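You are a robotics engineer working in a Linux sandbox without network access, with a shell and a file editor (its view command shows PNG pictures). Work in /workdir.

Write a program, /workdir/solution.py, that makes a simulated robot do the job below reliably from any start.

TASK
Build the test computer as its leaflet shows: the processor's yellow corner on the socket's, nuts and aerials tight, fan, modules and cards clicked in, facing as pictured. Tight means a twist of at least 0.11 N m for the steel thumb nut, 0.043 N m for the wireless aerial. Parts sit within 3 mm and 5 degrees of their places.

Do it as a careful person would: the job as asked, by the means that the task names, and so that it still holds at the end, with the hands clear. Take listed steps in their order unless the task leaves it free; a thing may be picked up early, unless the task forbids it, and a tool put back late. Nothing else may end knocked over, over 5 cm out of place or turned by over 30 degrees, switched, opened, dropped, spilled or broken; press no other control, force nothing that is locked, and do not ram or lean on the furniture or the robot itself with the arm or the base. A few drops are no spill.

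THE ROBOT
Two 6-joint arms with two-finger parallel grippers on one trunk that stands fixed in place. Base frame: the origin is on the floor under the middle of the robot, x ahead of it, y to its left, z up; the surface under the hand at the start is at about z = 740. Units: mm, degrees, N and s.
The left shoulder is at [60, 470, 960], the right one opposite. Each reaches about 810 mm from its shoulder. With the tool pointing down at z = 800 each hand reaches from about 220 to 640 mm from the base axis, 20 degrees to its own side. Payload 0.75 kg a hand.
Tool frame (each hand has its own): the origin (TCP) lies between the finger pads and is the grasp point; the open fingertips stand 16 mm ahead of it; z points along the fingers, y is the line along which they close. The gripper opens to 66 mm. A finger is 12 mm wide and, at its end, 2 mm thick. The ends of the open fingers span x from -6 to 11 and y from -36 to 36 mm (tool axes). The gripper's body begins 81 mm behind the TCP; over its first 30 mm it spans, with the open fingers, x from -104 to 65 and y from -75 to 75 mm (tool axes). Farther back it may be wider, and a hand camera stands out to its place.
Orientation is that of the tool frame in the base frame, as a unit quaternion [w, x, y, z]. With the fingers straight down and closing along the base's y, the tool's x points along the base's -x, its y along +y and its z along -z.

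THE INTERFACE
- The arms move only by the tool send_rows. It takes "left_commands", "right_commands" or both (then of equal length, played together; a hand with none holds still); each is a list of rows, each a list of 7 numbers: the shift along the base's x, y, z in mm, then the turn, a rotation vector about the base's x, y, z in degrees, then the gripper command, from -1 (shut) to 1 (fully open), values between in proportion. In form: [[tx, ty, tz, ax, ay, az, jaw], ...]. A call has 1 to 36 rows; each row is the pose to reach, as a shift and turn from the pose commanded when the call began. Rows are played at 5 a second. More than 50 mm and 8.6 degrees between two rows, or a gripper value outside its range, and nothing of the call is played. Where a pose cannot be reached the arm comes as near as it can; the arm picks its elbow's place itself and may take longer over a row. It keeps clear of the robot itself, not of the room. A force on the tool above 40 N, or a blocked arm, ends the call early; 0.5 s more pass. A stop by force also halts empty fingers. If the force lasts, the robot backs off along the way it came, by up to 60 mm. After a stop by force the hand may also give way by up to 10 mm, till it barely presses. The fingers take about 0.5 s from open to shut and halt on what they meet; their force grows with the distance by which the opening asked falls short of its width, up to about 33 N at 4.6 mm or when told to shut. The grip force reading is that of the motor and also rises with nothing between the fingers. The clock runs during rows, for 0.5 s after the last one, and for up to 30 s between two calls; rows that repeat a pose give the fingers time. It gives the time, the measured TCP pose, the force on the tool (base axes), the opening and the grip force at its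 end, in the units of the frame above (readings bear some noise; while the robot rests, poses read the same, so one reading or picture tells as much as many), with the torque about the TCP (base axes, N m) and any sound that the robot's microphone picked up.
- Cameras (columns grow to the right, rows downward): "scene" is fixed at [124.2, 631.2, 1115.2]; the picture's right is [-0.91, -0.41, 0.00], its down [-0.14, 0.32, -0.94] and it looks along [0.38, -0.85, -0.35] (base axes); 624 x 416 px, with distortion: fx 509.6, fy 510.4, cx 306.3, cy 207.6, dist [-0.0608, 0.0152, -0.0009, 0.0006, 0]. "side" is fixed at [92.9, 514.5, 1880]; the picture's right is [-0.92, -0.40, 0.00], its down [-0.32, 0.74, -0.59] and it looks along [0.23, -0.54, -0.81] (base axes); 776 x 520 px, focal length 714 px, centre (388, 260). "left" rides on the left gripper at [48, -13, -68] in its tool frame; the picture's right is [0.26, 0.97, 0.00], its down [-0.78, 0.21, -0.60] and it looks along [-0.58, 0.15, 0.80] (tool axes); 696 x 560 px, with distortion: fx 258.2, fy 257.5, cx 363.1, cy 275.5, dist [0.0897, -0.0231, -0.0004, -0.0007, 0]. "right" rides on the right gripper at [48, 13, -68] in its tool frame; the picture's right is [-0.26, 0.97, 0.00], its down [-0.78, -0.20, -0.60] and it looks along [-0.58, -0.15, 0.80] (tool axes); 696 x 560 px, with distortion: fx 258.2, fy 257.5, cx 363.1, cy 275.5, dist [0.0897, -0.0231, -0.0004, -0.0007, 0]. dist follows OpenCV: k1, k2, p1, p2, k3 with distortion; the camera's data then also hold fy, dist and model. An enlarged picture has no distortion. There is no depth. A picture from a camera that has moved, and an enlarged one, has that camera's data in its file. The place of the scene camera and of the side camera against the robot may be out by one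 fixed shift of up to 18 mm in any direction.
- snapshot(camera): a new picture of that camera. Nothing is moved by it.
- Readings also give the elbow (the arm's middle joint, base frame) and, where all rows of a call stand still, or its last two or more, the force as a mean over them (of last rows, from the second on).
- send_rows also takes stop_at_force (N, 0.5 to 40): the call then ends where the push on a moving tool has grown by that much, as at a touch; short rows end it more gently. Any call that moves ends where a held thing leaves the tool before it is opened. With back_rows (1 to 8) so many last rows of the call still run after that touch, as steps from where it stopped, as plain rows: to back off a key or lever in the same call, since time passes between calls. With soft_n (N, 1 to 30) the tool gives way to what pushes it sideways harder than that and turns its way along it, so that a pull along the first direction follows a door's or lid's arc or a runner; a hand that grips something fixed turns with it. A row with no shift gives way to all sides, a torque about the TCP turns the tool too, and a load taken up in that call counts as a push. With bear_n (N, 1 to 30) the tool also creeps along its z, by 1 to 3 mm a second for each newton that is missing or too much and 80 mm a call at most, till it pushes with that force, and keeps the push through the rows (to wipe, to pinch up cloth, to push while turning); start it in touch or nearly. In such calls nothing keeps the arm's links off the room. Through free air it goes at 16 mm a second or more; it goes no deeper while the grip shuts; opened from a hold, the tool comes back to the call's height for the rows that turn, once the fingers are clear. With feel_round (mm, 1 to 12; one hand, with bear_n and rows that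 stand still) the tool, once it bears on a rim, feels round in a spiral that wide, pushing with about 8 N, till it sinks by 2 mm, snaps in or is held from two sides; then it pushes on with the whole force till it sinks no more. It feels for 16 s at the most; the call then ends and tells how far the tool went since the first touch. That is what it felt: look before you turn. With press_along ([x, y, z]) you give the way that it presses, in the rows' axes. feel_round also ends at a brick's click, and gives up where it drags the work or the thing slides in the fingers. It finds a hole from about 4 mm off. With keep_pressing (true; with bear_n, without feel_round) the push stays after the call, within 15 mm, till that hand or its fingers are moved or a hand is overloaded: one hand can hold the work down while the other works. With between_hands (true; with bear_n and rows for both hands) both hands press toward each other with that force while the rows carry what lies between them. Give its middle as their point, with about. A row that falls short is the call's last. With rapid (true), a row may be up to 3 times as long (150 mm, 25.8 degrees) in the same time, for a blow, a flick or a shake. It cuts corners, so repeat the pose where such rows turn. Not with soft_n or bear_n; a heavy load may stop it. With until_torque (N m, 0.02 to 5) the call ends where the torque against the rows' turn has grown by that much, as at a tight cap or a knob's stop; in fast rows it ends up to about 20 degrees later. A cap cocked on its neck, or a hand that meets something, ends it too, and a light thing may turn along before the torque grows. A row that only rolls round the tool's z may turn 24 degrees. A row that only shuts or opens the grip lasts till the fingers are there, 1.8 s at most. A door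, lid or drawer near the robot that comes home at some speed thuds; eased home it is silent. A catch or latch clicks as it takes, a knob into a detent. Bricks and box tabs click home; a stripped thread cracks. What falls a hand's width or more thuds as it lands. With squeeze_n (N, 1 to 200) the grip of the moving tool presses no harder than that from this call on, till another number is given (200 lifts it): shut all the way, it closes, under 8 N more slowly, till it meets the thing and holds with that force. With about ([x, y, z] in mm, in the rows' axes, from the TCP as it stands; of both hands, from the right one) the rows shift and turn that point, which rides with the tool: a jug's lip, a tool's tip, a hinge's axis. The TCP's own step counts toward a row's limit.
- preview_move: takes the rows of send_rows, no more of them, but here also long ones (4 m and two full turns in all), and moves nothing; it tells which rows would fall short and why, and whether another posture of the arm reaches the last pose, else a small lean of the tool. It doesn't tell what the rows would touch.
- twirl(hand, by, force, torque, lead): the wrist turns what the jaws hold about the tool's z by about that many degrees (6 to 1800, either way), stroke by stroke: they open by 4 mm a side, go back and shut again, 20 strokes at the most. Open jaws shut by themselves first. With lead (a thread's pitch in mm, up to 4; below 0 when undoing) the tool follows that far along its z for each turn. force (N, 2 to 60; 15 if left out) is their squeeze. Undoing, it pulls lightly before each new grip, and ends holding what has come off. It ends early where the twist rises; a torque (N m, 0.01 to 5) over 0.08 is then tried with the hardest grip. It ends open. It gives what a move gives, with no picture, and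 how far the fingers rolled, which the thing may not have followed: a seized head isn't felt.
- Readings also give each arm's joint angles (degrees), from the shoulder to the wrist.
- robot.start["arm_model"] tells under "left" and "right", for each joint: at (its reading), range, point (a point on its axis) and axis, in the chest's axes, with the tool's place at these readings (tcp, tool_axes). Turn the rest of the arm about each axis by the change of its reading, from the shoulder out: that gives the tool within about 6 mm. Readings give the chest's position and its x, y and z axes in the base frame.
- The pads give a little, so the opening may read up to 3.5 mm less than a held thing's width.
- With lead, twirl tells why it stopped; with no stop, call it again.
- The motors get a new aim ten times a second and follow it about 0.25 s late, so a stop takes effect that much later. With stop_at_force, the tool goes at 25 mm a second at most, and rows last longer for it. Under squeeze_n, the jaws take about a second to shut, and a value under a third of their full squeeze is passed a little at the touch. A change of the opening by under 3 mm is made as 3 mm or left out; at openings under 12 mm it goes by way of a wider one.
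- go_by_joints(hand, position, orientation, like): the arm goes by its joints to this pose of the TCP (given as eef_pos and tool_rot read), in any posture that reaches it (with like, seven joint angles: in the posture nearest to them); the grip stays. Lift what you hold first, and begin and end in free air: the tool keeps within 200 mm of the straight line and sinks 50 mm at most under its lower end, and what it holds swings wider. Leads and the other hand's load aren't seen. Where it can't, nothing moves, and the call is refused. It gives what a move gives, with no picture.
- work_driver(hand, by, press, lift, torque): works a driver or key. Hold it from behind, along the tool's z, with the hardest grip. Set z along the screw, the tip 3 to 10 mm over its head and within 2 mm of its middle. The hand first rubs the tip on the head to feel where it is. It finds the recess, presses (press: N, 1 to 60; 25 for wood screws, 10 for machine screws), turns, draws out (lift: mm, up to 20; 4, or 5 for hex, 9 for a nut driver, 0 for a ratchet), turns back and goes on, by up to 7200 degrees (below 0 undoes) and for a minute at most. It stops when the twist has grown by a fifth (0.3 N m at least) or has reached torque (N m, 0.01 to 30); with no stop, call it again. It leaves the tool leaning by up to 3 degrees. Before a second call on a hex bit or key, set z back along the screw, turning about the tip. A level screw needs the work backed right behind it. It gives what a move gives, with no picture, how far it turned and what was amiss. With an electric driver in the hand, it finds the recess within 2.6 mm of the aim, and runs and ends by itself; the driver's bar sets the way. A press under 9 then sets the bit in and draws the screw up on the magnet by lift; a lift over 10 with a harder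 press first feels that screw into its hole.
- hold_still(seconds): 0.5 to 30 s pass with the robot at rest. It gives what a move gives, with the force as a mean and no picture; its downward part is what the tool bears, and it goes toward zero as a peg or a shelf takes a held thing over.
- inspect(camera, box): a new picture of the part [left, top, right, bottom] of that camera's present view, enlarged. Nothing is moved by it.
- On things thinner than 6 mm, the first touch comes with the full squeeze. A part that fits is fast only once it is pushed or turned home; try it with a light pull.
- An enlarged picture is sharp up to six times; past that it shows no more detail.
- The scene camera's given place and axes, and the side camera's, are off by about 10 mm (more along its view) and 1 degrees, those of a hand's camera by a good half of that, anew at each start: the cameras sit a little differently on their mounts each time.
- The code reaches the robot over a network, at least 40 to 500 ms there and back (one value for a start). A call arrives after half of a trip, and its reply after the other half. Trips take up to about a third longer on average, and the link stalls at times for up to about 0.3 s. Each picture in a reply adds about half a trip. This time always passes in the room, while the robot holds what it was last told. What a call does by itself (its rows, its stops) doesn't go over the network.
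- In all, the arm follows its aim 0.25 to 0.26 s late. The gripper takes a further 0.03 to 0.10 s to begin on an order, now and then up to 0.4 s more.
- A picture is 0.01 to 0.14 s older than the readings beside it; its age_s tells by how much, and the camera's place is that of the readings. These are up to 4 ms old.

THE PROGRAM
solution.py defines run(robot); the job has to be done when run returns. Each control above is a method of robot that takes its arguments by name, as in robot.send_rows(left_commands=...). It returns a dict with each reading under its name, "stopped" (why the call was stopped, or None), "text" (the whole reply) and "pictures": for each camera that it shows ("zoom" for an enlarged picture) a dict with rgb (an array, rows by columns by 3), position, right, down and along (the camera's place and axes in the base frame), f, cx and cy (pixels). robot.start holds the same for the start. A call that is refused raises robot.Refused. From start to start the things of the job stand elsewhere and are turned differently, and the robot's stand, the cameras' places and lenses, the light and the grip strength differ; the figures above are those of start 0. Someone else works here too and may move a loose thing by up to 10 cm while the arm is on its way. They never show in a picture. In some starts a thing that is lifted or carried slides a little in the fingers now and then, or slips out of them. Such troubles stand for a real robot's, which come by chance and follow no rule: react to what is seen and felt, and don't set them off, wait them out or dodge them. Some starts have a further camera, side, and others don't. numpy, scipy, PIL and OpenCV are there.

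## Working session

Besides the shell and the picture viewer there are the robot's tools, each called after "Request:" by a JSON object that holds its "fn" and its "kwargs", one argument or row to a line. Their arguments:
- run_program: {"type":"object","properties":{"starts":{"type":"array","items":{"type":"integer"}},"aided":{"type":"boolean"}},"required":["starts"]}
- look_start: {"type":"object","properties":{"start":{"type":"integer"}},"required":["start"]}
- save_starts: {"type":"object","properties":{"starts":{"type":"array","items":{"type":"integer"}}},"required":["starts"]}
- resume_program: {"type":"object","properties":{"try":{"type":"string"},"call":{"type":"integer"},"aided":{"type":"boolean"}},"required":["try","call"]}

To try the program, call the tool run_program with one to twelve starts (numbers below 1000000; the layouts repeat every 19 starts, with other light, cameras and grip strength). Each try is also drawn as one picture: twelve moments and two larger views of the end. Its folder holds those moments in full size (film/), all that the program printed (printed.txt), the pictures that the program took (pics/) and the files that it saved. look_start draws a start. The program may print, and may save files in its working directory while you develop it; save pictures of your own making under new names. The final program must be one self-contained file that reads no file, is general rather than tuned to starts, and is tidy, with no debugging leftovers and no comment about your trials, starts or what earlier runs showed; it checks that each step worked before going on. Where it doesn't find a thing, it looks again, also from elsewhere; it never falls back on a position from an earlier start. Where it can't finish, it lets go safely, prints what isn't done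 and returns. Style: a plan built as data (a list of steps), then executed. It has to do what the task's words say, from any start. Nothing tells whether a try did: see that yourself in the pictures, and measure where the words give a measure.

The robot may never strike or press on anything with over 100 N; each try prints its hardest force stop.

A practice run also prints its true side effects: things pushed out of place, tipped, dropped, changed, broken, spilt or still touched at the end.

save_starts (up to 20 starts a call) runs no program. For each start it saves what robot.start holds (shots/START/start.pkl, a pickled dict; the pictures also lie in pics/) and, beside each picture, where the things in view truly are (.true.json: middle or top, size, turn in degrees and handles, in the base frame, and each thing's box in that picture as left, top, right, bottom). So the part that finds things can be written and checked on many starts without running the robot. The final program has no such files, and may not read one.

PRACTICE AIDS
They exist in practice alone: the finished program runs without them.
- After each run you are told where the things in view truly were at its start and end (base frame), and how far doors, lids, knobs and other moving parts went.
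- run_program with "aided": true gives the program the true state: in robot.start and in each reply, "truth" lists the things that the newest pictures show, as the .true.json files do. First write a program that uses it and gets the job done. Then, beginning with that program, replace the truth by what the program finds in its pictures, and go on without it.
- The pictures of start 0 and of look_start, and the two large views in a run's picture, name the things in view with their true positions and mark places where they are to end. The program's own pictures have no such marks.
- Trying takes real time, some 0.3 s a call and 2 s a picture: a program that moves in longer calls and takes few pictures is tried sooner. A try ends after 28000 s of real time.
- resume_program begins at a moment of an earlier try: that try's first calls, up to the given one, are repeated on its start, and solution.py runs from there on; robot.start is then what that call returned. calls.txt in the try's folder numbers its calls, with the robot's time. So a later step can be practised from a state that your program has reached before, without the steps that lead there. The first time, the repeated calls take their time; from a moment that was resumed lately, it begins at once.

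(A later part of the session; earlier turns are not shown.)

```bash
cd /workdir && cat src/o_plan.py src/i_search.py
```

```text
from n_scene import *


# ---------------------------------------------------------------- choosing the grips that bring a part to its place

PUT_DOWN, HAND_OVER = 7.0, 6.0      # what a change of grip costs


def free_map(cell, without):
    """How far each 5 mm square of the table lies from things and from edges."""
    free = np.zeros((181, 91), np.uint8)
    free[5:-5, 5:-13] = 1
    for thing in cell.things:
        if thing.frame is None or thing in without or thing.name in ("deck", "leaflet"):
            continue
        for solid in thing.shape.solids:
            corners = carry(thing.frame, solid[:3] + solid[3:6] * grid((-1, 1), (-1, 1), (-1, 1)))
            outline = cv2.convexHull(map_cells(corners).astype(np.int32))
            if corners[:, 2].max() > MAT + 1 or thing.kind:
                cv2.fillConvexPoly(free, outline, 0)
            cv2.polylines(free, [outline], True, 0, 1 + int(max(corners[:, 2].max() - 60, 0) / 6))
    return 5 * cv2.distanceTransform(free, cv2.DIST_L2, 3)


def map_cells(points):
    return np.clip((points[..., :2] + [225, 450]) / 5 + 0.5, 0, [90, 180]).astype(int)


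def stations(cell, part, without):
    """Poses in which a part can be put down for a while, within reach of both arms or near one of them."""
    shape, free = part.shape, free_map(cell, without)
    spots = grid(range(-190, 160, 10), range(-420, 421, 10), (0,))
    spots[:, 2] = MAT * (depth_in(TRAY.solids[:1], spots)[:, 0] < 0)
    distances = np.array([norm((spots - arm.shoulder)[:, :2], axis=1) for arm in cell.arms])
    strains = np.vstack([np.maximum(np.abs(distances - 440) - 40, 0), np.maximum(distances.max(0) - 520, 0)])
    places = [holder for holder in part.holders if not any(
        thing.frame is not None and thing not in without and thing.kind
        and ball_gap(carry_balls(holder, shape.balls), carry_balls(thing.frame, thing.shape.balls)) < 0 for thing in cell.things)]
    for up in part.kind.stands:
        height = np.abs(up) @ (shape.high - shape.middle)
        for yaw in [0] if up in UP and part.kind.round else range(0, 360, 30):
            lying = pose((0, 0, height), rz(yaw) @ turn(90 * np.cross(up, UP[0]))) @ pose(-shape.middle)
            columns, rows = np.moveaxis(map_cells(spots[:, None] + carry(lying, shape.feet[:, :3])), -1, 0)
            room = free[rows, columns].min(1)
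            worth = np.where(room > 7, np.minimum(room, 40) - 0.3 * strains, -np.inf)
            places += [shifted(lying, spots[index]) for index in set(worth.argmax(1)) if room[index] > 7]
    return places


def pair_costs(grips):
    """What it costs for two hands to hold a part by each two grips, and the turn of the second that does best."""
    hands = np.array([carry_balls(frame, coarse_hand(width + 10)) for frame, width in zip(grips.frames, grips.widths)])
    turns = grips.alike[::3] if grips.kind.round else grips.alike[:1]
    costs = np.full((len(turns), len(hands), len(hands)), np.inf)
    for cost, turning in zip(costs, turns):
        others = carry_balls(turning, hands.reshape(-1, 4))
        for row, hand, frame in zip(cost, hands, grips.frames):
            room = (cdist(hand[:, :3], others[:, :3]) - hand[:, 3:] - others[:, 3]).min(0).reshape(len(hands), -1).min(1)
            alike = (turning @ grips.frames)[:, :3, 2] @ frame[:3, 2]
            row[:] = np.where((room > 3) & (alike < 0.6), HAND_OVER + 8 * np.exp(-np.abs(room) / 6) + alike ** 2, np.inf)
    return costs.min(0), turns[costs.argmin(0)]


def meeting(cell, part, frames, widths):
    """A low pose of a part at which the left and the right hand can hold it by a grip each, or None."""
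    backed = [frame @ np.array([pose((0, 0, -back)) for back in (0, 15, 30, 50)]) for frame in frames]
    hands = [hand_balls(arm.sign, min(width + 10, OPEN)) for arm, width in zip(cell.arms, widths)]
    if min(ball_gap(carry_balls(backed[one], hands[one]), carry_balls(frames[1 - one], hands[1 - one])).min()
           for one in (0, 1)) < 5.5:
        return None
    left, right = frames[0][:3, 2], frames[1][:3, 2]
    across = unit(right - left)
    below = unit(left + right + 0.01 * frames[0][:3, 0] - across * (across @ (0.01 * frames[0][:3, 0])))
    upright = inverse(pose((frames[0][:3, 3] + frames[1][:3, 3]) / 2, np.c_[np.cross(below, across), across, -below]))
    middle = (cell.arms[0].shoulder + cell.arms[1].shoulder) / 2
    places = np.array([pose((middle[0] + x, middle[1] + y, z), rz(heading) @ rx(lean) @ ry(-tip)) @ upright
                       for x, y, z, heading, lean, tip in grid((260, 330, 400), (-60, 0, 60), range(90, 260, 30), (-25, 0, 25),
                                                               (-25, 0, 25), (-30, 0, 30, 60, 90))])
    margin = np.min([arm.margin(places @ tool) for arm, tools in zip(cell.arms, backed) for tool in tools[::3]], 0)
    worth = np.minimum(margin, 20) - 0.15 * (places @ inverse(upright))[:, 2, 3]
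    places = places[margin > 4][np.argsort(-worth[margin > 4])]
    balls = np.vstack([carry_balls(frame, coarse_hand(width + 10)) for frame, width in zip(frames, widths)]
                      + [part.shape.balls[::3]])
    free = cell.room(carry_balls(places, balls), [part]).min(1) > 22 if len(places) else np.zeros(0, bool)
    return places[free.argmax()] if free.any() else None


class Transfer:
    """The cheapest chain of grips that takes a part to a goal; without a goal, to any free spot."""

    def __init__(self, cell, part, goal, pushed=False):
        self.cell, self.part, self.goal = cell, part, goal
        self.grips = cell.grips[part.kind]
        if part.holder:
            self.grips = self.grips.with_taken(inverse(part.holder.in_hand), part.holder.width)
        self.start, self.end = np.full((2, 2, len(self.grips.frames)), np.inf)
        if part.holder:
            self.start[cell.arms.index(part.holder), -1] = 0
        else:
            self.start = self.costs_at(part.frame) + self.grips.flaws
        if goal is not None:
            self.end = self.costs_at(goal) + np.where(pushed & ~self.grips.pushes, 2 * HAND_OVER, 0)
        if part.holder and part.holder.hold_failed:
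            self.end[:, -1] += 4 * PUT_DOWN

    def costs_at(self, place):
        return np.array([hold_costs(self.cell, arm, self.part, place, self.grips)[0] for arm in self.cell.arms])

    def keep_some_grips(self):
        """Goes on with the grips that suit the start or the end best, and an even share of the others."""
        count = len(self.grips.frames)
        some = set(pick_some(130, count)) | {count - 1}
        for costs in (*self.start, *(self.end + self.grips.flaws)):
            order = np.argsort(costs)[:np.isfinite(costs).sum()]
            some |= set(order[:25]) | set(order[pick_some(45, len(order))])
        some = sorted(some)
        self.grips, self.start, self.end = self.grips.only(some), self.start[:, some], self.end[:, some]

    def chain(self, tables, pairs):
        """The cheapest way as a cost and a list of (side, grip, what follows, where or to which grip)."""
        values = [self.end if self.goal is not None else tables.min(0, initial=np.inf)]
        for _ in range(3):
            anew = values[-1] + self.grips.flaws
            waiting = PUT_DOWN + (tables + anew).min((1, 2), initial=np.inf)
            values.append(np.min([values[0], (tables + waiting[:, None, None]).min(0, initial=np.inf),
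                                  (pairs + anew[::-1, None]).min(2)], 0))
        side, grip = np.unravel_index((self.start + values[-1]).argmin(), self.start.shape)
        cost, links = self.start[side, grip] + values[-1][side, grip], []
        while np.isfinite(cost) and values[-1][side, grip] < values[0][side, grip]:
            value, anew = values.pop()[side, grip], values[-1] + self.grips.flaws
            takers = pairs[grip] + anew[1 - side]
            if takers.min() <= value + 1e-6:
                links.append((side, grip, "hand over", takers.argmin()))
                side, grip = 1 - side, takers.argmin()
            else:
                totals = tables[:, side, grip, None, None] + tables + anew
                station, *taker = np.unravel_index(totals.argmin(), totals.shape)
                links.append((side, grip, "put down", station))
                side, grip = taker
        last = ("set in", None) if self.goal is not None else ("put down", tables[:, side, grip].argmin() if len(tables) else 0)
        return cost, links + [(side, grip, *last)]

    def solve(self):
        """The first grip, what follows on it, and for that the place, or the other hand's grip and the meeting."""
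        cell, part = self.cell, self.part
        direct = self.start + self.end
        if direct.min() < min(self.start.min() + (self.end + self.grips.flaws).min() + HAND_OVER, 1e9) + 3 * bool(part.holder):
            side, grip = np.unravel_index(direct.argmin(), direct.shape)
            return cell.arms[side], self.grips.only([grip]), "set in", self.goal
        if not np.isfinite(self.start).any() or not (self.goal is None or np.isfinite(self.end).any()):
            raise NoRoom(f"there is no room to hold the {part.name}")
        self.keep_some_grips()
        places = stations(cell, part, [part] * (self.goal is not None or part.holder is not None))
        tables = np.array([[rough_costs(arm, place, self.grips) for arm in cell.arms] for place in places])
        tables = tables.reshape(-1, *self.start.shape)
        (pairs, turns), checked, meetings = pair_costs(self.grips), set(), {}
        for _ in range(80):
            cost, links = self.chain(tables, pairs)
            if not np.isfinite(cost):
                break
            sound = True
            for side, grip, action, detail in links:
                if action == "put down" and detail not in checked:
                    checked.add(detail)
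                    tables[detail], sound = self.costs_at(places[detail]), False
                if action == "hand over":
                    frames = [self.grips.frames[grip], turns[grip, detail] @ self.grips.frames[detail]]
                    order = slice(None, None, 1 - 2 * side)
                    place = meeting(cell, part, frames[order], self.grips.widths[[grip, detail]][order])
                    meetings[grip, detail] = frames[1], self.grips.widths[detail], place
                    if place is None:
                        pairs[grip, detail], sound = np.inf, False
            if sound:
                side, grip, action, detail = links[0]
                self.links = cost, links
                target = self.goal if action == "set in" else places[detail] if action == "put down" else meetings[grip, detail]
                return cell.arms[side], self.grips.only([grip]), action, target
        raise NoRoom(f"no chain of grips takes the {part.name} to its place")


def rough_costs(arm, place, grips):
    """The least that each grip may cost on a part that lies free at a place."""
    costs, tools = reach_costs(arm, place, grips, 20)
    level = carry(place, grips.kind.shape.feet[:, :3])[:, 2].min()
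    some = np.isfinite(costs)
    balls = carry_balls(tools[some], np.vstack([BODY_BALLS, [(56, 0, -86, 22)]]))
    costs[some] += np.where((balls[..., 2] - balls[..., 3]).min(1) > level + 4, 0.7, np.inf)
    return costs.min(0)
from h_sight import *


# ---------------------------------------------------------------- finding the parts

# Log of red and of blue over green, log brightness against the mat, and log roughness: means, then spreads.
BACKDROP = np.array([(-0.31, 0.20, 0.0, -3.9, 0.05, 0.04, 0.22, 0.5), (-0.38, 0.25, -0.45, -3.5, 0.09, 0.06, 0.3, 0.6),
                     (0.15, -0.25, -0.06, -3.9, 0.06, 0.05, 0.2, 0.4), (0.19, -0.30, -0.5, -3.4, 0.07, 0.08, 0.3, 0.5)])
MATERIALS = {"copper": (0.43, -0.37, -0.6, -1.9, 0.16, 0.15, 0.55, 0.8),
             "dark": (-0.03, 0.03, -0.85, -2.9, 0.1, 0.09, 0.42, 0.75),
             "steel": (0, -0.02, 0.05, -2.3, 0.11, 0.1, 0.45, 0.6),
             "white": (0, 0, 0.5, -2.9, 0.07, 0.06, 0.3, 0.85),
             "red": (1.04, -0.05, -1.1, -2.7, 0.38, 0.17, 0.45, 0.7),
             "orange": (0.46, -0.58, 0, -3.1, 0.12, 0.22, 0.3, 0.65),
             "yellow": (0.08, -1.23, 0.4, -3.1, 0.07, 0.33, 0.35, 0.85),
             "blue": (-0.6, 0.53, -0.5, -3.2, 0.22, 0.08, 0.35, 0.6),
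             "lime": (-0.58, -0.55, 0.5, -2.6, 0.13, 0.22, 0.3, 0.6),
             "gold": (0.04, -0.5, -0.2, -2.0, 0.07, 0.2, 0.35, 0.5),
             "green": (-0.55, -0.11, -0.6, -2.9, 0.16, 0.12, 0.4, 0.8)}
NAMES = list(MATERIALS)


def mat_colour(views):
    x, y = np.meshgrid(np.arange(-150, 125, 12), np.r_[-335:-150:12, 160:340:12])
    points, colours = np.c_[x.ravel(), y.ravel(), np.full(x.size, MAT)], []
    for view in views:
        pixels = view.project(points)
        colours.append(sample(view.smooth, pixels)[view.shows(pixels) & (norm(points - view.camera[:3, 3], axis=1) < 400)])
    return np.median(np.vstack(colours), 0)


def likeness(view):
    """For every second pixel and each material, how likely the pixel shows it; below zero where nothing is seen."""
    if view.materials is None:
        shade = np.log(view.smooth[::2, ::2] + 8) - np.log(view.mat + 8)
        raw = np.log(view.rgb[..., 1] + np.float32(8))
        rough = cv2.GaussianBlur(np.abs(raw - cv2.GaussianBlur(raw, (0, 0), 1.2)), (0, 0), 1.5)[::2, ::2]
        traits = np.dstack([shade[..., 0] - shade[..., 1] - 0.29, shade[..., 2] - shade[..., 1] + 0.19, shade[..., 1],
                            np.log(rough + 0.01)]).astype(np.float32)
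        chances = np.dstack([(1 + (((traits - row[:4]) / row[4:]) ** 2).sum(2) / 8) ** -6 / row[4:].prod()
                             for row in np.vstack([list(MATERIALS.values()), BACKDROP]).astype(np.float32)])
        own, rest = chances[..., :len(NAMES)], chances[..., len(NAMES):].sum(2, keepdims=True)
        view.materials = (own / (0.75 * own + 0.25 * own.sum(2, keepdims=True) + rest + 0.5)).astype(np.float16)
        view.materials[view.free[::2, ::2] < 0.5] = -1
        view.materials[[0, -1]] = view.materials[:, [0, -1]] = -1
    return view.materials


def nearest_views(views, point, count):
    """The views that show a point best."""
    around = point + 12 * np.vstack([np.eye(3), -np.eye(3)])
    worth = [view.shows(view.project(around)).mean() ** 2 * view.focal[0] / norm(view.camera[:3, 3] - point)
             * (unit(view.camera[:3, 3] - point)[2] + 0.6) for view in views]
    return [views[index] for index in np.argsort(worth)[::-1][:count] if worth[index] > 0.3 * max(worth)]


class Search:
    """Looks for parts in some views of a stretch of the table, apart from the things that are known."""

    def __init__(self, views, known, veiled, low=(-215, -470), high=(260, 470)):
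        self.views, self.known, self.strokes = views, list(known), {}
        self.veils = {view: (likeness(view)[..., 0] >= 0).astype(np.float32) for view in views}
        for shape, frame, share in veiled:
            self.veil(shape, frame, share)
        self.grid = np.stack(np.meshgrid(*[np.arange(a, b, 5.0) for a, b in zip(low, high)], [8, 20, 34, 52],
                                         indexing="ij"), -1)
        self.cells = {view: self.cells_of(view, self.grid) for view in views}
        self.nearness = {view: (250 / norm(self.grid - view.camera[:3, 3], axis=-1).astype(np.float32)) ** 4 for view in views}

    def veil(self, shape, frame, share=0.0):
        """Lets the colours count only by a share where a thing shows."""
        for view, veil in self.veils.items():
            local = carry(inverse(view.camera) @ frame, shape.skin)
            local = local[local[:, 2] > 0.35 * norm(local, axis=1)]
            if len(local) > 2:
                hull = cv2.convexHull((view.pixels(local) / 2).astype(np.int32))
                np.minimum(veil, cv2.fillConvexPoly(np.ones_like(veil), hull, share), out=veil)

    def take(self, shape, frame):
        self.known.append((shape, frame))
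        self.veil(shape, frame)

    def cells_of(self, view, points):
        height, width = self.veils[view].shape
        columns, rows = np.moveaxis((view.project(points) / 2 + 0.5).astype(np.int32), -1, 0)
        return np.clip(rows, 0, height - 1) * width + np.clip(columns, 0, width - 1)

    def materials(self, view, cells, which):
        """How likely some cells of a view show some materials, and which of the cells count."""
        share = self.veils[view].ravel()[cells]
        return likeness(view).reshape(-1, len(NAMES))[cells, which] * share, share > 0

    def colour_score(self, shape, frames, views, count):
        """How well the colours in the views suit a shape at each of many poses, from 0 to 1."""
        some = np.nonzero(shape.colours != "")[0]
        some = some[pick_some(count, len(some))]
        which = [NAMES.index(colour) for colour in shape.colours[some]]
        turned = np.swapaxes(frames[:, :3, :3], 1, 2)
        points, normals = shape.points[some] @ turned + frames[:, None, :3, 3], shape.normals[some] @ turned
        total, weights = 0, np.full(len(frames), 1e-9)
        for view in views:
            values, seen = self.materials(view, self.cells_of(view, points), which)
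            weight = np.maximum((unit(view.camera[:3, 3] - points) * normals).sum(2), 0) * np.where(seen, 1, 0.25)
            total, weights = total + (weight * np.where(seen, values, 0.15)).sum(1), weights + weight.sum(1)
        return total / weights

    def edge_score(self, shape, frames, views, count):
        """How well the edges in the views suit a shape at each of many poses, from 0 to 1."""
        lines = np.vstack([shape.edges] + [line for line, _ in shape.flanks] * 2)
        radii = np.concatenate([np.zeros(len(shape.edges))] + [side * radii for side in (-1, 1) for _, radii in shape.flanks])
        some = pick_some(count, len(lines))
        points, along, one, other = lines[some].transpose(1, 0, 2)[:, None] @ np.swapaxes(frames[:, :3, :3], 1, 2)
        total, weights = 0, np.full(len(frames), 1e-9)
        for view in views:
            if view not in self.strokes:
                scale = view.focal[0] / norm(view.camera[:3, 3] - frames[0, :3, 3])
                self.strokes[view] = view.strokes(int(np.clip(scale, 2, 5))).astype(np.float16)
            ray = view.camera[:3, 3] - points - frames[:, None, :3, 3]
            spots = points + frames[:, None, :3, 3] + radii[some, None] * unit(np.cross(along, ray))
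            pixels = view.project(spots)
            weight = (np.maximum((one * ray).sum(2), (other * ray).sum(2)) > 0) | (radii[some] != 0)
            values = stroke_scores(self.strokes[view], pixels, view.project(spots + along) - pixels)
            total = total + (weight * np.where(view.shows(pixels), values, 0.2)).sum(1)
            weights = weights + weight.sum(1)
        return total / weights

    def rest_score(self, shape, frames):
        """Near 1 for poses in which a shape neither floats nor stands in the table or in known things."""
        points = carry_balls(frames, shape.feet)[..., :3]
        gap = points[..., 2].copy()
        for other, frame in self.known:
            local = carry(inverse(frame), points)
            near = ((local > other.low - 10) & (local < other.high + 10)).all(-1)
            gap[near] = np.minimum(gap[near], depth_in(other.solids, local[near]).min(1))
        return 1 / (1 + np.maximum(np.abs(gap.min(1)) - 1.2, 0) / 9)

    def score(self, shape, frames, views, count=70):
        sharp = [view.sharpest(carry(frames[0], shape.middle)) for view in views]
        return (self.colour_score(shape, frames, views, count) * (0.1 + self.edge_score(shape, frames, sharp, count))
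                * self.rest_score(shape, frames))

    def spots(self, kind, count):
        """The places where a kind's colour shows most."""
        votes, weights = 0, 0.3
        for view in self.views:
            values, seen = self.materials(view, self.cells[view], NAMES.index(kind.colour))
            votes, weights = votes + seen * self.nearness[view] * values, weights + seen * self.nearness[view]
        votes = cv2.GaussianBlur((votes / weights).astype(np.float32), (0, 0), 0.7 if kind.round else 1.3)
        spots, least = [], 0.3 * votes.max()
        while len(spots) < count and votes.max() > least:
            spots.append(self.grid[np.unravel_index(votes.argmax(), votes.shape)])
            votes[norm(self.grid[..., :2] - spots[-1][:2], axis=-1) < 18 + 0.15 * kind.shape.radius] = 0
        return spots

    def improve(self, shape, frame, views, spread, rounds):
        """Draws poses about one, again and again about the best of them; gives the last score and pose."""
        about, random = pose(-shape.middle), np.random.default_rng(0)
        frame, spread = frame @ inverse(about), np.array(spread, float)
        for _ in range(rounds):
            steps = random.normal(size=(70, 6)) * spread
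            tried = np.tile(frame, (len(steps), 1, 1))
            tried[:, :3, 3] += steps[:, :3]
            tried[:, :3, :3] = Rotation.from_rotvec(steps[:, 3:], degrees=True).as_matrix() @ frame[:3, :3]
            worth = self.score(shape, tried @ about, views)
            best = steps[np.argsort(-worth)[:8]]
            frame, spread = nudged(frame, best.mean(0)), 0.4 * spread + 0.6 * best.std(0)
        return self.score(shape, (frame @ about)[None], views, 400)[0], frame @ about

    def guesses(self, kind, spot):
        """For each way that a part may rest, the pose about a spot that suits the colours best, with its score."""
        shape, views = kind.shape, nearest_views(self.views, spot, 4)
        for up in kind.rests if views else []:
            on_end = up in UP and kind.round
            turns = [rz(yaw) @ turn(90 * np.cross(up, UP[0])) for yaw in ([0] if on_end else range(0, 360, 12))]
            height, reach = np.abs(up) @ (shape.high - shape.middle), 2 if on_end else 0.2 * shape.radius
            levels = (PCB + 1, SLOT_TOP + 2, 19) if (np.abs(spot[:2]) < (120, 145)).all() else (1, MAT + 1)
            frames = np.array([pose((spot[0] + x, spot[1] + y, level + height), rotation) @ pose(-shape.middle)
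                               for rotation in turns for level in levels for x, y in ((0, 0), *(reach * CORNERS))])
            scores = self.colour_score(shape, frames, views, 60)
            yield scores.max(), (frames[scores.argmax()], views, (reach, reach, 5, 0, 0, 8))

    def weigh(self, kind, frame, spreads):
        """Fits a part's edges from a pose on; gives how sure the result is, and its pose."""
        shape = kind.shape
        views = nearest_views(self.views, carry(frame, shape.middle), 5)
        others = [(other.solids, place) for other, place in self.known
                  if norm(carry(place, other.middle) - frame[:3, 3]) < other.radius + shape.radius + 40]
        sharp = [view.sharpest(carry(frame, shape.middle)) for view in views]
        frame, support = fit(shape, frame, sharp, spreads, (frame, trust(4, 6)), others)
        colours = self.colour_score(shape, frame[None], views, 600)[0] * (1 if len(views) > 1 else 0.4)
        return support * colours ** 0.7 * self.rest_score(shape, frame[None])[0] ** 2, frame

    def tumbled(self, shape, frame, count):
        """The best of many poses near one that are turned in any way."""
        middle = carry(frame, shape.middle)
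        frames = np.tile(pose(middle), (7000, 1, 1))
        frames[1:, :3, 3] += np.random.default_rng(0).normal(size=(len(frames) - 1, 3)) * 2.8
        frames[:, :3, :3] = Rotation.random(len(frames), random_state=1).as_matrix()
        frames = frames @ pose(-shape.middle)
        return list(frames[np.argsort(-self.score(shape, frames, nearest_views(self.views, middle, 3), 45))[:count]])

    def find(self, kind, hints=()):
        """How sure the likeliest pose of a part of some kind is, and that pose."""
        def best(found, count):
            return [one for _, one in sorted(found, key=lambda one: -one[0])[:count]]
        shape = kind.shape
        guesses = [guess for spot in self.spots(kind, 8) for guess in self.guesses(kind, spot)]
        level = [self.improve(shape, *guess, 5) for guess in best(guesses, 9)]
        level += [(1, hint) for hint in hints]
        leaning = [self.improve(shape, frame, nearest_views(self.views, carry(frame, shape.middle), 4),
                                (5, 5, 4, 14, 14, 7), 7) for frame in best(level, 4)]
        fitted = [self.weigh(kind, frame, (2.5, 1.5, 1, 0.7)) for frame in best(level, 2) + best(leaning, 3)]
        fitted += [self.weigh(kind, frame, (1, 0.7)) for frame in [*kind.holders, *hints]]
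        if shape.radius < 20:
            for _ in range(2):
                fitted += [self.weigh(kind, frame, (2, 1.2, 0.7)) for start in best(fitted, 1)
                           for frame in self.tumbled(shape, start, 14)]
        return max((self.weigh(kind, frame @ twin, (1.5, 1, 0.7, 0.5)) for frame in best(fitted, 1) for twin in kind.twins),
                   key=lambda found: found[0], default=(0, None))
```

```bash
cd /workdir && cat src/d_fit.py src/e_board.py src/f_parts.py src/h_sight.py; cat hooks.py; cat build.py
```

```text
from c_view import *


def trust(shift, angle):
    """Information matrix of a pose that is known to so many millimetres and degrees."""
    return np.diag(1 / np.r_[np.broadcast_to(shift, 3), np.broadcast_to(angle, 3)] ** 2.0)


def fit(shape, frame, views, spreads=(3, 2, 1.2, 0.7, 0.4), prior=None, others=()):
    """Moves a shape till its edges lie on those in the views; gives the pose and how well the edges support it.

    Each view may see the shape shifted by about its doubt, and by a hundredth of the distance along its line of sight.
    """
    aim, belief = prior or (frame, trust(30, 30))
    rays = [0.01 * (frame[:3, 3] - view.camera[:3, 3]) for view in views]
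    belief = block_diag(belief, *[np.linalg.inv(view.doubt ** 2 * np.eye(3) + np.outer(ray, ray))
                                  for view, ray in zip(views, rays)])
    support, slips = 0.0, np.zeros((len(views), 3))
    for spread in spreads:
        found = [Edges(view, shape, shifted(frame, slip), 2.5 * spread, others) for view, slip in zip(views, slips)]
        for _ in range(3 if any(edges.count for edges in found) else 0):
            information, pull, worths = belief.copy(), belief @ np.r_[offset(frame, aim), -slips.ravel()], []
            for index, edges in enumerate(found):
                if edges.count:
                    way, worth, slopes = edges.match(shifted(frame, slips[index]), spread)
                    noise = max(0.5, 0.35 * spread * edges.scale)
                    weight = edges.weights * worth / (noise ** 2 + way ** 2) * 0.3
                    slopes = np.c_[slopes, np.kron(np.eye(len(views))[index], slopes[:, :3])]
                    information += slopes.T @ (slopes * weight[:, None])
                    pull += slopes.T @ (weight * way)
                    worths.append(worth)
            step = np.linalg.solve(information, pull)
            frame, slips = nudged(frame, step[:6]), slips + step[6:].reshape(-1, 3)
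            support = np.concatenate(worths).mean()
    return frame, support
from d_fit import *


# ---------------------------------------------------------------- the bench
# The world's frame lies on the table under the middle of the mainboard; the ports are on its +y side.

TABLE, FRONT = 740.0, -206.0
MAT, PCB, SLOT_TOP = 12.0, 29.6, 37.6

# The small bright components on the circuit board, which serve as landmarks.
SPECKS = np.insert(np.reshape([
    -101.64, 25.17, -98.48, 115.53, -94.19, -82.96, -91.88, -24.22, -87.18, 9.39, -91.22, 14.86, -86.90, 79.13,
    -83.72, 126.30, -73.98, -91.84, -75.67, -31.06, -68.14, -28.62, -71.37, 6.35, -68.37, 33.45, -80.78, 41.53,
    -75.36, 56.29, -73.65, 77.71, -68.08, 77.83, -80.99, 94.33, -76.67, 99.41, -73.62, 105.32, -74.21, 111.12,
    -52.72, -89.55, -52.69, -84.84, -59.97, -13.40, -64.58, 101.26, -67.14, 118.95, -55.72, 120.30, -65.06, 126.94,
    -41.39, -96.46, -42.30, -90.64, -46.25, -46.23, -42.89, -41.02, -37.49, -21.76, -37.83, -13.56, -38.76, -6.00,
    -38.76, 39.66, -38.81, 43.87, -42.68, 75.19, -43.61, 105.02, -23.75, -95.27, -35.98, -85.65, -24.43, -82.57,
    -23.86, -77.52, -34.50, -71.98, -36.36, -35.04, -25.76, -2.94, -33.58, 33.49, -30.61, 57.77, -27.40, 95.48,
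    -32.61, 112.31, -33.44, 128.15, -11.45, -73.36, -11.95, -57.48, -21.97, -53.63, -8.65, -49.16, -16.44, -42.90,
    -14.93, -6.15, -9.01, -5.86, -9.09, 0.34, -12.91, 2.76, -13.00, 9.19, -7.87, 10.49, -9.07, 24.51, -20.83, 25.99,
    -8.55, 47.42, -15.66, 49.86, -11.71, 54.84, -10.93, 63.28, -20.42, 82.61, -6.53, -75.87, -0.39, -72.18,
    3.32, -16.20, -2.50, 37.51, 6.43, 63.70, -1.84, 93.08, -1.97, 119.81, 13.72, -92.16, 19.07, -90.73, 14.82, -66.61,
    10.15, -61.85, 17.40, -47.86, 16.66, 2.22, 34.64, -93.51, 28.35, -93.02, 29.55, -88.26, 31.12, -78.98,
    35.33, -67.66, 28.57, -19.84, 35.05, 68.84, 42.20, -97.31, 38.46, -92.55, 40.55, -65.39, 46.65, -56.07,
    41.22, 70.74, 59.88, -55.89, 62.66, -41.38, 58.62, -20.40, 64.83, 68.81, 59.96, 73.15, 73.78, -64.73,
    76.36, -54.76, 77.90, -14.09, 79.98, -1.46, 71.40, 25.21, 73.42, 32.18, 81.12, 50.46, 69.18, 56.20, 76.87, 91.63,
    89.77, -64.56, 88.28, -57.92, 94.31, -50.74, 89.21, -42.54, 83.04, -8.17, 96.37, -7.26, 89.68, -2.78,
    94.39, 22.68, 86.50, 57.95, 96.59, 63.84, 99.88, -52.84, 104.42, -19.80, 97.47, 51.27, 105.30, 52.90,
    102.39, 83.23, 97.46, 88.19, 101.84, 92.72], (-1, 2)), 2, PCB, axis=1)

SLOTS = {"right memory": (36, -31, 132.8, 8.2), "left memory": (36, 104.95, 132.8, 8.2),
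         "orange": (-4.1, -83.95, 28.7, 10.2), "yellow": (66.7, -83.95, 54.8, 10.2),
         "graphics": (-57.9, 49.2, 8.2, 92), "sound": (-98.9, 75, 10.2, 28.5)}
SOCKET = (36, 37)
STUDS = [(-24, 37), (96, 37)]
POSTS = [(-84.7, -127), (84.7, -127)]
STUD_TOP, POST_SEAT, POST_TOP = 55.4, 42.4, 50.2

MAINBOARD = Shape(
    [box(0, 0, 240, 290, MAT, 18), box(0, 15.2, 225.5, 244.2, PCB - 1.6, PCB), box(*SOCKET, 47.9, 47.9, PCB, 33.6),
     box(-69.1, -53.3, 34, 35, PCB, 38.6), box(36, 79.7, 66, 5.5, PCB, 36.3), box(36, -6.2, 68, 7.8, PCB, 35.2)]
    + [box(*slot, PCB, SLOT_TOP) for slot in SLOTS.values()]
    + [box(x, 129.7, 16, 14, PCB, 43.3) for x in (-19.6, 14.3, 50.4, 85.3)]
    + [solid for stud in STUDS for solid in (rod(*stud, 8.9, PCB, 38.9), rod(*stud, 5, 38.9, STUD_TOP))]
    + [solid for post in POSTS for solid in (rod(*post, 12.5, 18, POST_SEAT), rod(*post, 5.9, POST_SEAT, POST_TOP))], spacing=5)

# The tray under the mainboard, with the holders for the cards and the processor's pedestal.
HOLDERS = [(55, -185, 137.5, 12), (55, -230, 137.5, 12), (10, -295, 34, 12), (85, -295, 59, 12), (-65, -252, 12, 97),
           (-125, -252, 12, 34)]
TRAY = Shape([box(-15, 0, 300, 690, -MAT, MAT), box(-120, 200, 28, 28, MAT, 22)]
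             + [box(*holder, MAT, 21) for holder in HOLDERS], spacing=12)
DECK = Shape([box(-30, 0, 420, 1280, 770, 835)] + [rod(60, y, diameter, 835, top) for y in (-470, 470)
                                                   for diameter, top in ((210, 860), (140, 1000))], spacing=60)
FLOOR = Shape([box(FRONT - 200, 0, 400, 1600, -1, 0)], spacing=25)
from e_board import *


# ---------------------------------------------------------------- the parts
# A part's frame lies at the middle of its underside, with z up as it is built in and x along its length.

TAB = 6.0
UP, FLAT = [(0, 0, 1)], [(0, 1, 0), (0, -1, 0)]
FLIPS = [turn(axis) for axis in np.vstack([np.zeros(3), 180 * np.eye(3)])]
QUARTERS = [rz(angle) for angle in (0, 90, 180, 270)]


class Kind:
    """A kind of part: its shape and main colour, which axes may point up at rest, and the turns that look alike."""

    def __init__(self, name, shape, colour, rests, twins, holders=()):
        self.name, self.shape, self.colour, self.rests = name, shape, colour, rests
        self.round = bool(shape.solids[0, 6])
        size = shape.high - shape.low
        self.stands = [up for up in rests if np.abs(up) @ size < 1.6 * size.min()][:2]
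        middle = pose(shape.middle if self.round else shape.solids[0, :3])
        self.twins = [middle @ pose(rotation=twin) @ inverse(middle) for twin in twins]
        self.holders = [pose((x, y, 21 - TAB), rz(0 if length > width else -90)) for x, y, length, width in holders]


def card(length, thickness, height, tab, colour, marks=(), **options):
    solids = [box(0, 0, length, thickness, TAB, height, colour), box(0, 0, tab, 1.6, 0, TAB, "gold")]
    return Shape(solids, marks, **options)


CORNERS = np.array(list(itertools.product((-1, 1), repeat=2)))
PROCESSOR = Kind("processor", Shape(
    [box(0, 0, 36, 36, 2, 6, "white"), box(0, 0, 40, 40, 0, 2, "green")],
    [patch(2, 6, [(-17.3, 17.3), (-5.3, 17.3), (-17.3, 5.3)], "yellow")]), "white", UP, QUARTERS)
SINK = Kind("heat sink", Shape(
    [box(0, 0, 54, 54, 0, 23.2, "copper"), box(0, 0, 139.6, 17.2, 0.9, 3.2, "steel")]
    + [rod(x, y, 3.8, 23.2, 29.6, "dark") for x, y in 20 * CORNERS],
    [patch(2, 3.2, ring(x, 0, 6.55)) for x in (-60, 60)], spacing=3), "copper", UP + FLAT, QUARTERS[:2])
NUT = Kind("thumb nut", Shape(
    [rod(0, 0, 15.5, 3.85, 23.7, "steel"), rod(0, 0, 10.7, 0, 3.85, "steel")],
    [patch(2, 23.7, ring(0, 0, 5.7), "dark"), patch(2, 0, ring(0, 0, 6.9), side=-1)], spacing=1.5), "steel", UP + FLAT, FLIPS[:2])
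FAN = Kind("fan", Shape(
    [box(0, 0, 52, 52, 0, 15, "white")],
    [patch(2, 15, ring(0, 0, 46.8), "dark")] + [patch(2, 15, ring(x, y, 4.7)) for x, y in 20 * CORNERS]),
    "dark", UP, FLIPS[:1])
MEMORY = Kind("memory stick", card(
    133, 7, 36, 126, "red", [patch(1, 3.5 * side, [(-26.4, 35.4), (-18.5, 24), (18.5, 24), (26.4, 35.4)], side=side)
                             for side in (-1, 1)], spacing=3, rounding=0.6), "red", UP + FLAT, FLIPS[:2], HOLDERS[:2])
YELLOW = Kind("yellow module", card(54, 14, 40, 49.5, "yellow", spacing=2, rounding=1.2),
              "yellow", UP + FLAT, FLIPS[:2], HOLDERS[3:4])
ORANGE = Kind("orange module", card(28, 9, 46, 22.6, "orange", spacing=2, rounding=1.3),
              "orange", UP + FLAT, FLIPS[:2], HOLDERS[2:3])
GRAPHICS = Kind("graphics card", card(
    150, 18, 64, 85, "dark", [patch(1, -9, ring(x, 35, 48.2), side=-1) for x in (-33, 33)]
    + [patch(2, 64, oblong(0, 0, 105, 6.4), "lime")], spacing=3.5, rounding=0.4), "dark", UP + FLAT, FLIPS, HOLDERS[4:5])
SOUND = Kind("sound card", card(
    70, 9, 50, 22.6, "blue", [patch(2, 50, ring(x, -1, 6.1), colour) for x, colour in ((-15, "lime"), (0, None), (15, "white"))],
    rounding=0.5), "blue", UP + FLAT, FLIPS, HOLDERS[5:])
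AERIAL = Kind("aerial", Shape(
    [rod(0, 0, 9.4, 40, 98, "dark", 11.4), rod(0, 0, 14, 0, 24, "dark"), rod(0, 0, 14, 24, 27), rod(0, 0, 14, 27, 34.4, "dark"),
     rod(0, 0, 11.4, 34.4, 40, "dark", 14), rod(0, 0, 6, 98, 102, "dark", 9.4)], spacing=2.5), "dark", UP + FLAT, FLIPS[:2])
KINDS = [YELLOW, MEMORY, MEMORY, SOUND, SINK, ORANGE, GRAPHICS, FAN, PROCESSOR, AERIAL, AERIAL, NUT, NUT]
from g_hand import *


# ---------------------------------------------------------------- finding the fingers and the mainboard

def eye_in_tool(pictures, nominal, gap):
    """The pose of a hand's camera in its tool frame, from where its pictures show the fingers."""
    views, fingers = [View(picture, nominal) for picture in pictures], Fingers(gap)
    steps = np.arange(-16.5, 17, 1.5)
    shifts = np.stack(np.meshgrid(steps, steps, steps), -1).reshape(-1, 3)
    points, along = fingers.points[::2], fingers.along[::2]
    strokes = np.mean([view.strokes(4) for view in views], 0)
    pixels = views[0].project(points + shifts[:, None])
    scores = stroke_scores(strokes, pixels, views[0].project(points + along) - views[0].project(points))
    seen = ((pixels > 0) & (pixels < views[0].size)).all(-1)
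    fits = [fit(fingers, pose(shifts[index]), views, (1.2, 0.7, 0.4, 0.2, 0.15), (np.eye(4), trust(7, 0.5)))
            for index in np.argsort(-(scores * seen).sum(1) / (seen.sum(1) + 10))[:3]]
    frame, support = max(fits, key=lambda found: found[1])
    return inverse(frame) @ nominal, support


def green_patch(view, level):
    """Middle and turn of the largest green patch at about a level, or None."""
    corner = view.camera[:2, 3] - 500
    x, y = np.meshgrid(corner[0] + np.arange(0, 1000, 4), corner[1] + np.arange(0, 1000, 4))
    pixels = view.project(np.stack([x, y, np.full_like(x, level)], -1))
    red, green, blue = sample(view.smooth, pixels).transpose(2, 0, 1)
    mask = (green > 1.08 * red + 3) & (green > 1.04 * blue + 2) & view.shows(pixels)
    mask = cv2.morphologyEx(mask.astype(np.uint8), cv2.MORPH_CLOSE, np.ones((7, 7)))
    outlines = cv2.findContours(cv2.morphologyEx(mask, cv2.MORPH_OPEN, np.ones((5, 5))), cv2.RETR_EXTERNAL,
                                cv2.CHAIN_APPROX_SIMPLE)[0]
    largest = max(outlines, key=cv2.contourArea, default=None)
    if largest is None or cv2.contourArea(largest) < 500:
        return None
    (u, v), _, angle = cv2.minAreaRect(largest)
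    return corner + [4 * u, 4 * v], (angle + 45) % 90 - 45


def specks_in_sight(cameras):
    """How many specks lie near enough, and ahead of the fingers, for one or many poses of a hand's camera."""
    rays = SPECKS - cameras[..., None, :3, 3]
    x, y, z = np.moveaxis(rays @ cameras[..., :3, :3], -1, 0)
    return ((np.abs(x) < 1.1 * z) & (np.abs(y + 0.35 * z) < 0.65 * z) & ((rays ** 2).sum(-1) < -520 * rays[..., 2])).sum(-1)


def specks_in(view, margin):
    """Pixels of the small bright marks on the level of the circuit board."""
    density = 2.5
    x, y = np.meshgrid(np.arange(-118 - margin, 118 + margin, 1 / density),
                       np.arange(-112 - margin, 142 + margin, 1 / density))
    plane = np.stack([x, y, np.full_like(x, PCB)], -1)
    pixels = view.project(plane).astype(np.float32)
    red = cv2.remap(view.smooth[..., 0], pixels, None, cv2.INTER_LINEAR)
    bump = cv2.GaussianBlur(red, (0, 0), 1.3) - cv2.GaussianBlur(red, (0, 0), 3.2)
    rows, columns = np.nonzero(((bump == cv2.dilate(bump, np.ones((9, 9)))) & (bump > 3.5))[8:-8, 8:-8])
    ray = plane[rows + 8, columns + 8] - view.camera[:3, 3]
    sharp = (ray ** 2).sum(1) < 2.2 * view.focal[0] * np.abs(ray[:, 2])
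    sharp &= view.shows(pixels[rows + 8, columns + 8], 5)
    rows, columns = rows[sharp], columns[sharp]
    window = np.lib.stride_tricks.sliding_window_view(red, (17, 17))[rows, columns]
    down, right = np.mgrid[-8:9, -8:9]
    radius = np.hypot(down, right)
    border = window[:, (radius > 6.5) & (radius < 8.3)]
    ground = np.median(border, 1)
    height = window[:, 8, 8] - ground
    alone = (np.percentile(np.abs(border - ground[:, None]), 88, axis=1) < 0.27 * height) & (height > 10)
    mass = np.maximum(window - (ground + 0.35 * height)[:, None, None], 0)[alone] * (radius < 6)
    shift = np.stack([(mass * right).sum((1, 2)), (mass * down).sum((1, 2)), np.zeros(len(mass))], 1)
    return view.project(plane[rows + 8, columns + 8][alone] + shift / mass.sum((1, 2))[:, None] / density)


def settle_on_specks(view, pixels, frame, belief, gates):
    """Fits the board's frame to the specks that lie within each gate in turn."""
    aim, pairs = frame, np.zeros(0, int)
    for gate in gates:
        expected, slopes = view.slopes(frame, SPECKS)
        scale = view.focal[0] / norm(carry(frame, SPECKS) - view.camera[:3, 3], axis=1)
        gap, nearest = cKDTree(pixels).query(expected)
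        pairs = np.nonzero(gap < np.maximum(gate * scale, 0.9))[0]
        miss = pixels[nearest[pairs]] - expected[pairs]
        weight = np.repeat(1 / (np.maximum(0.2, 0.2 * gate * scale[pairs]) ** 2 + 0.5 * (miss ** 2).sum(1)), 2)
        slopes = slopes[pairs].reshape(-1, 6)
        information = belief + slopes.T @ (slopes * weight[:, None])
        pull = belief @ offset(frame, aim) + slopes.T @ (weight * miss.ravel())
        frame = nudged(frame, np.linalg.solve(information, pull))
    return frame, len(pairs), information


def board_by_specks(view, shift, angle, tries=150):
    """Where the board seems to lie if the camera is out by about so much; None where too few specks agree."""
    pixels = specks_in(view, min(2.5 * shift, 120))
    if len(pixels) < 7:
        return None
    eye, random, best = view.camera[:3, 3], np.random.default_rng(0), (None, 0, None)
    rays = view.rays(pixels)
    for attempt in range(tries):
        wobble = random.normal(size=4) * min(1, attempt / 15)
        swing = turn(wobble[:3] * angle)
        tipped = rays @ swing.T
        lifted = eye + [0, 0, wobble[3] * min(shift, 12)]
        spots = (lifted + tipped * ((PCB - lifted[2]) / np.minimum(tipped[:, 2:], -0.05)))[:, :2]
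        votes = (SPECKS[:, None, :2] - spots).reshape(-1, 2)
        votes = votes[norm(votes, axis=1) < 3 * shift + 4 * angle]
        if len(votes) < 7:
            continue
        slide = votes[cKDTree(votes).query_ball_point(votes, 1.8, return_length=True).argmax()]
        camera = pose(lifted + np.r_[slide, 0], swing @ view.camera[:3, :3])
        result = settle_on_specks(view, pixels, view.camera @ inverse(camera), trust(20, 5),
                                  (2.5, 2.5, 2, 1.5, 1, 0.6, 0.4))
        best = max(best, result, key=lambda found: found[1])
        if best[1] >= max(9, min(0.5 * len(pixels), 22)):
            break
    return best if best[1] >= 9 else None
import pickle,time,os,io,traceback,glob
from PIL import Image
np.set_printoptions(precision=2,suppress=True,linewidth=200)
G=globals()
class Rec:
    def __init__(s,robot,n=0): s.r=robot;s.n=n;s.start=robot.start;s.Refused=robot.Refused;s.last=None;s.log=open('log.txt','a');s.t=0
    def __getattr__(s,name):
        def f(**k):
            s.n+=1;r=getattr(s.r,name)(**k)
            if 'left_eef_pos' in r: s.last=r;s.t=r.get('time_s',0)
            extra=[l for l in r['text'].split('\n') if not l.startswith(('left_','right_','time_s','chest')) and 'joints allow' not in l and 'stops so far' not in l and name not in('snapshot','inspect')]
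            if extra: say('   >>',name,' / '.join(extra)[:300])
            return r
        return f
REC=[None];ECHO=[False];import sys
def say(*a):
    t=f'[{REC[0].n}] '+' '.join(str(x) for x in a);ECHO[0] and sys.stdout.write(t+'\n');REC[0].log.write(t+'\n');REC[0].log.flush()
NAMED={k:v for k,v in G.items() if isinstance(v,(Kind,Shape,Thing))}
NAMED.update({k+'.shape':v.shape for k,v in list(NAMED.items()) if isinstance(v,Kind)})
IDS={id(v):k for k,v in NAMED.items()}
class Pk(pickle.Pickler):
    def persistent_id(s,o):
        if id(o) in IDS: return IDS[id(o)]
        if isinstance(o,Rec): return '@robot'
        if isinstance(o,type) and G.get(o.__name__) is o and o.__module__==Cell.__module__: return '#'+o.__name__
class Un(pickle.Unpickler):
    def persistent_load(s,k): return REC[0] if k=='@robot' else G[k[1:]] if k[0]=='#' else NAMED[k]
def checkpoint(cell,label):
    g=cell.__dict__.pop('grips',None)
    with open(f'ck_{REC[0].n:04d}_{label.replace(" ","_")}.pkl','wb') as f: Pk(f).dump((REC[0].n,cell))
    cell.grips=g
def begin(robot):
    REC[0]=Rec(robot)
    if RESUME:
        n,cell=Un(open(glob.glob('/workdir/runs/'+RESUME+'*')[0],'rb')).load();REC[0].n=n
        say('resumed; joint mismatch',[np.abs(a.read-Arm(a.side,robot.start).read).max().round(2) for a in cell.arms])
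    else:
        cell=Cell(REC[0]);cell.grips=all_grips();take_stock(cell);checkpoint(cell,'stock')
    for a in cell.arms: a.__dict__.setdefault('hold_failed',False)
    for t in cell.things: t.__dict__.setdefault('holders',t.kind.holders if t.kind else [])
    cell.grips=all_grips();return cell
def overlay(v,items,size=(330,264)):
    k=2;im=np.ascontiguousarray(cv2.resize((255*(v.rgb/255.)**(1/1.3)).astype(np.uint8),None,fx=k,fy=k,interpolation=cv2.INTER_CUBIC));U=[]
    for sh,X in items:
        u=(v.project(carry(X,sh.outline(carry(inverse(X),v.camera[:3,3]))[0]))+.5)*k-.5;U.append(u)
    u=np.clip(U[0],0,im.shape[1::-1]) if len(U[0]) else np.array([[0,0],im.shape[1::-1]]);c=(u.min(0)+u.max(0))/2;h=float(np.clip(max((u.max(0)-u.min(0))*[.5,.625])*1.35,60,im.shape[1]/2))
    im=cv2.resize(cv2.getRectSubPix(im,(int(2*h),int(1.6*h)),(float(c[0]),float(c[1]))),size,interpolation=cv2.INTER_AREA)
    for j,u in enumerate(U):
        for p in (u-c)*size[0]/int(2*h)+np.array(size)/2-.5:
            if np.abs(p).max()<2000: cv2.circle(im,(int(p[0]*16),int(p[1]*16)),12,((255,0,255),(0,255,0))[j>0],-1,cv2.LINE_AA,4)
    return im
def shot(label,views,items):
    os.makedirs('dbg',exist_ok=True);im=np.hstack([overlay(v,items) for v in views]);cv2.putText(im,f'{REC[0].n} {label}',(3,14),0,.45,(255,255,0),1)
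    Image.fromarray(im).save(f'dbg/{REC[0].n:04d}_{label.replace(" ","_")}.jpg',quality=88)
def pack(v): return None if v is None else dict(picture=v.picture,camera=v.camera,free=np.packbits(v.free>.5),doubt=v.doubt,mat=v.mat,close=pack(v.close),side=v.arm.side)
def keep(label,views,**k):
    if KEEP[0]: os.makedirs('dbg',exist_ok=True);pickle.dump(dict(views=[pack(v) for v in views],**k),open(f'dbg/{REC[0].n:04d}_{label.replace(" ","_")}.pkl','wb'))
KEEP=[True]
def wrap(name,owner=None):
    def deco(h):
        f=getattr(owner,name) if owner else G[name]
        def g(*a,**k): return h(f,*a,**k)
        setattr(owner,name,g) if owner else G.__setitem__(name,g)
    return deco
def tilt(X): return round(float(np.degrees(np.arccos(np.clip(X[2,2],-1,1)))),1)
@wrap('measure')
def _(f,cell,part,views,*a,**k):
    arm=part.holder;before=arm.in_hand;keep('hand',views,kind=part.name,tool=arm.tool,in_hand=before,grip=arm.grip,others=hiders(cell,part));r=f(cell,part,views,*a,**k)
    say('  measure',part.name,f'sup {r:.2f} gap {arm.gap:.1f}','change',offset(np.eye(4),inverse(PINCH)@arm.in_hand@inverse(before)@PINCH),'doubt',[v.doubt for v in views])
    shot('hand',[v.close or v for v in views],[(part.shape,part.frame)]);return r
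@wrap('find',Search)
def _(f,s,kind,*a,**k):
    q,X=f(s,kind,*a,**k)
    if X is not None and a:
        c=carry(X,kind.shape.middle);say('  find',kind.name,f'{q:.2f}',c,'tilt',tilt(X),'moved %.1f %.0f'%apart(X@pose(kind.shape.middle),a[0][0]@pose(kind.shape.middle)),'twins',np.array(s.weighed[-len(kind.twins):]))
        shot('find',[v.sharpest(c) for v in s.views],[(kind.shape,X)]);keep('find',s.views,kind=kind.name,hint=a[0][0],found=X,known=[(IDS.get(id(a)),b) for a,b in s.known])
    elif q<.33: say('  coarse',kind.name,f'{q:.2f}')
    return q,X
@wrap('solve',Transfer)
def _(f,T):
    T.links=None;t0=time.process_time();r=f(T);a,g,act,tg=r
    say('  plan',T.part.name,a.side,act,f'{time.process_time()-t0:.1f}s',f'{(T.start+T.end).min():.1f}' if not T.links else f'{T.links[0]:.1f} '+' '.join('LR'[l[0]]+':'+l[2] for l in T.links[1]));return r
FITS=[None]
@wrap('fit')
def _(f,*a,**k):
    r=f(*a,**k);FITS[0]=(a,r);return r
@wrap('take')
def _(f,cell,arm,part,grip,width,gap):
    X=part.frame;FITS[0]=None
    try: return f(cell,arm,part,grip,width,gap)
    finally:
        if FITS[0]:
            a,(Y,sup)=FITS[0];say('  take',part.name,arm.side,f'tilt {180-tilt(Y@grip):.0f} open {gap:.0f} sup {sup:.2f} refit',offset(X,Y),f'gap {arm.gap:.1f}/{width}','miss',offset(Y@grip,arm.tool));shot('take',a[2],[(part.shape,Y)])
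def part_of(cell,kind): return [t for t in cell.things if t.kind is kind and not t.fitted][0]
def state(cell,arm): 
    r=REC[0].last;return f"F {np.array(r.get(arm.side+'_mean force',r[arm.side+'_force']))} T {np.array(r[arm.side+'_torque'])}"
@wrap('jaws',Cell)
def _(f,cell,arm,gap,**k):
    r=f(cell,arm,gap,**k)
    if gap==0: say('  shut',arm.side,f'gap {arm.gap:.1f} force',r[arm.side+'_finger_force'])
    return r
@wrap('send',Cell)
def _(f,cell,arm,reads,*a,**k):
    before=arm.read;r=f(cell,arm,reads,*a,**k);moved=next((q for q in reads[::-1] if np.abs(q-reads[-1]).max()>1e-6),before)
    with open('moves.txt','a') as o: o.write(' '.join(f'{v:.3f}' for v in np.r_[REC[0].n,arm.sign,bool(k.get('relax')),k.get('loads') is not None,cell.grips[arm.held.kind].weight if arm.held else 0,before,arm.aim,unchain(arm.sign,arm.command),arm.read,arm.lean,arm.trim,reads[-1]-moved])+'\n')
    return r
@wrap('land',Cell)
def _(f,cell,arm,frame,*a,**k):
    n=REC[0].n;r=f(cell,arm,frame,*a,**k);say('  land',REC[0].n-n,'calls',offset(frame,arm.tool));return r
@wrap('press',Cell)
def _(f,cell,arm,frames,point,forces):
    cell.n_heard=len(cell.heard);r=f(cell,arm,frames,point,forces)
    if VERBOSE[0]: say('    press',len(frames),f'{np.max(forces):.0f}N',(arm.held.frame[:3,3]-point).round(1))
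    return r
VERBOSE=[True]
@wrap('seen_at')
def _(f,cell,part,place,*a):
    r=f(cell,part,place,*a);b=FITS[0][0];Y,s=r;say('  seat',part.name,f'{s:.2f}',offset(place,Y));shot('seat',b[2],[(part.shape,Y)]);return r
@wrap('follow_board',Cell)
def _(f,cell,A):
    r=f(cell,A)
    if r[0,3]: say('  board slid',offset(np.eye(4),A))
    return r
@wrap('weigh',Search)
def _(f,s,kind,*a):
    r=f(s,kind,*a);s.weighed=getattr(s,'weighed',[])+[r[0]];return r
@wrap('best_stroke')
def _(f,cell,part,*a):
    t0=time.process_time();r=f(cell,part,*a);say('  stroke',r[0].side,'spare',r[2],'len',len(r[3])*STROKE_STEP,'tilt',180-tilt(r[3][0]),r[3][0][:3,3],f'{time.process_time()-t0:.1f}s');return r
@wrap('set_in')
def _(f,cell,part,step):
    checkpoint(cell,'held '+part.name);say('  set_in',part.holder.side,'tilt',180-tilt(step.place@inverse(part.holder.in_hand)));return f(cell,part,step)
@wrap('tighten')
def _(f,cell,part,step):
    checkpoint(cell,'loose '+part.name);return f(cell,part,step)
QUICK=[False]
class Enough(Exception): pass
@wrap('send',Cell)
def _(f,cell,arm,reads,*a,**k):
    if 'until_torque' in k and QUICK[0]:
        cell.strokes+=1
        if cell.strokes>QUICK[0]: cell.quick_arm=arm;raise Enough
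    try: return f(cell,arm,reads,*a,**k)
    except Stopped as e:
        say('  stopped',e);raise
@wrap('tighten')
def _(f,cell,part,step):
    cell.strokes=0
    try: return f(cell,part,step)
    except Enough:
        arm=cell.quick_arm;cell.jaws(arm,arm.gap+12,squeeze_n=200);draw_back(cell,arm,part);seen_at(cell,part,part.frame,(arm,))
def dev_run(robot,steps=None,quick=0):
    QUICK[0]=quick;t0=time.time();cell=begin(robot);bad=[0];times=[f'stock {time.time()-t0:.0f}']
    def pr(*a):
        REC[0].log.write('!! '+' '.join(map(str,a))+'\n');REC[0].log.flush();sys.stdout.write(f'!! [{REC[0].n}] '+' '.join(map(str,a))[:200]+'\n');bad[0]+=1
        if bad[0]>4: raise Enough
    G['print']=pr
    for i in steps or range(len(PLAN)):
        if i in cell.__dict__.setdefault('did',set()): continue
        t0=time.time();say('STEP',i,PLAN[i].title,f'sim {REC[0].t:.0f}s');bad[0]=0
        try: carry_out(cell,PLAN[i]);cell.did.add(i);checkpoint(cell,f'done{i}');times.append(f'{i}:{time.time()-t0:.0f}')
        except (Enough,Setback): checkpoint(cell,f'failed{i}');times.append(f'{i}:FAILED');bad[0]=-99;withdraw(cell)
    withdraw(cell);sys.stdout.write(' '.join(times)+f' calls {REC[0].n} sim {REC[0].t:.0f}\n')
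import glob,re,sys
out=[]
for f in sorted(glob.glob('/workdir/src/[a-z]_*.py')):
    s=re.sub(r'^from [a-z]_\w+ import \*\n+','',open(f).read(),flags=re.M);out.append(s.strip('\n'))
code='\n\n\n'.join(out)+'\n'
if len(sys.argv)>1:
    code+='\n\nimport sys;sys.path[:0]=["/workdir"]\nexec(compile(%r,"hooks","exec"))\n'%open('/workdir/hooks.py').read()
    if sys.argv[1]!='-': code+=open(sys.argv[1]).read()
    code+='\nRESUME=%r\n'%(sys.argv[2] if len(sys.argv)>2 else None)
open('/workdir/solution.py','w').write(code);compile(code,'solution.py','exec')
```

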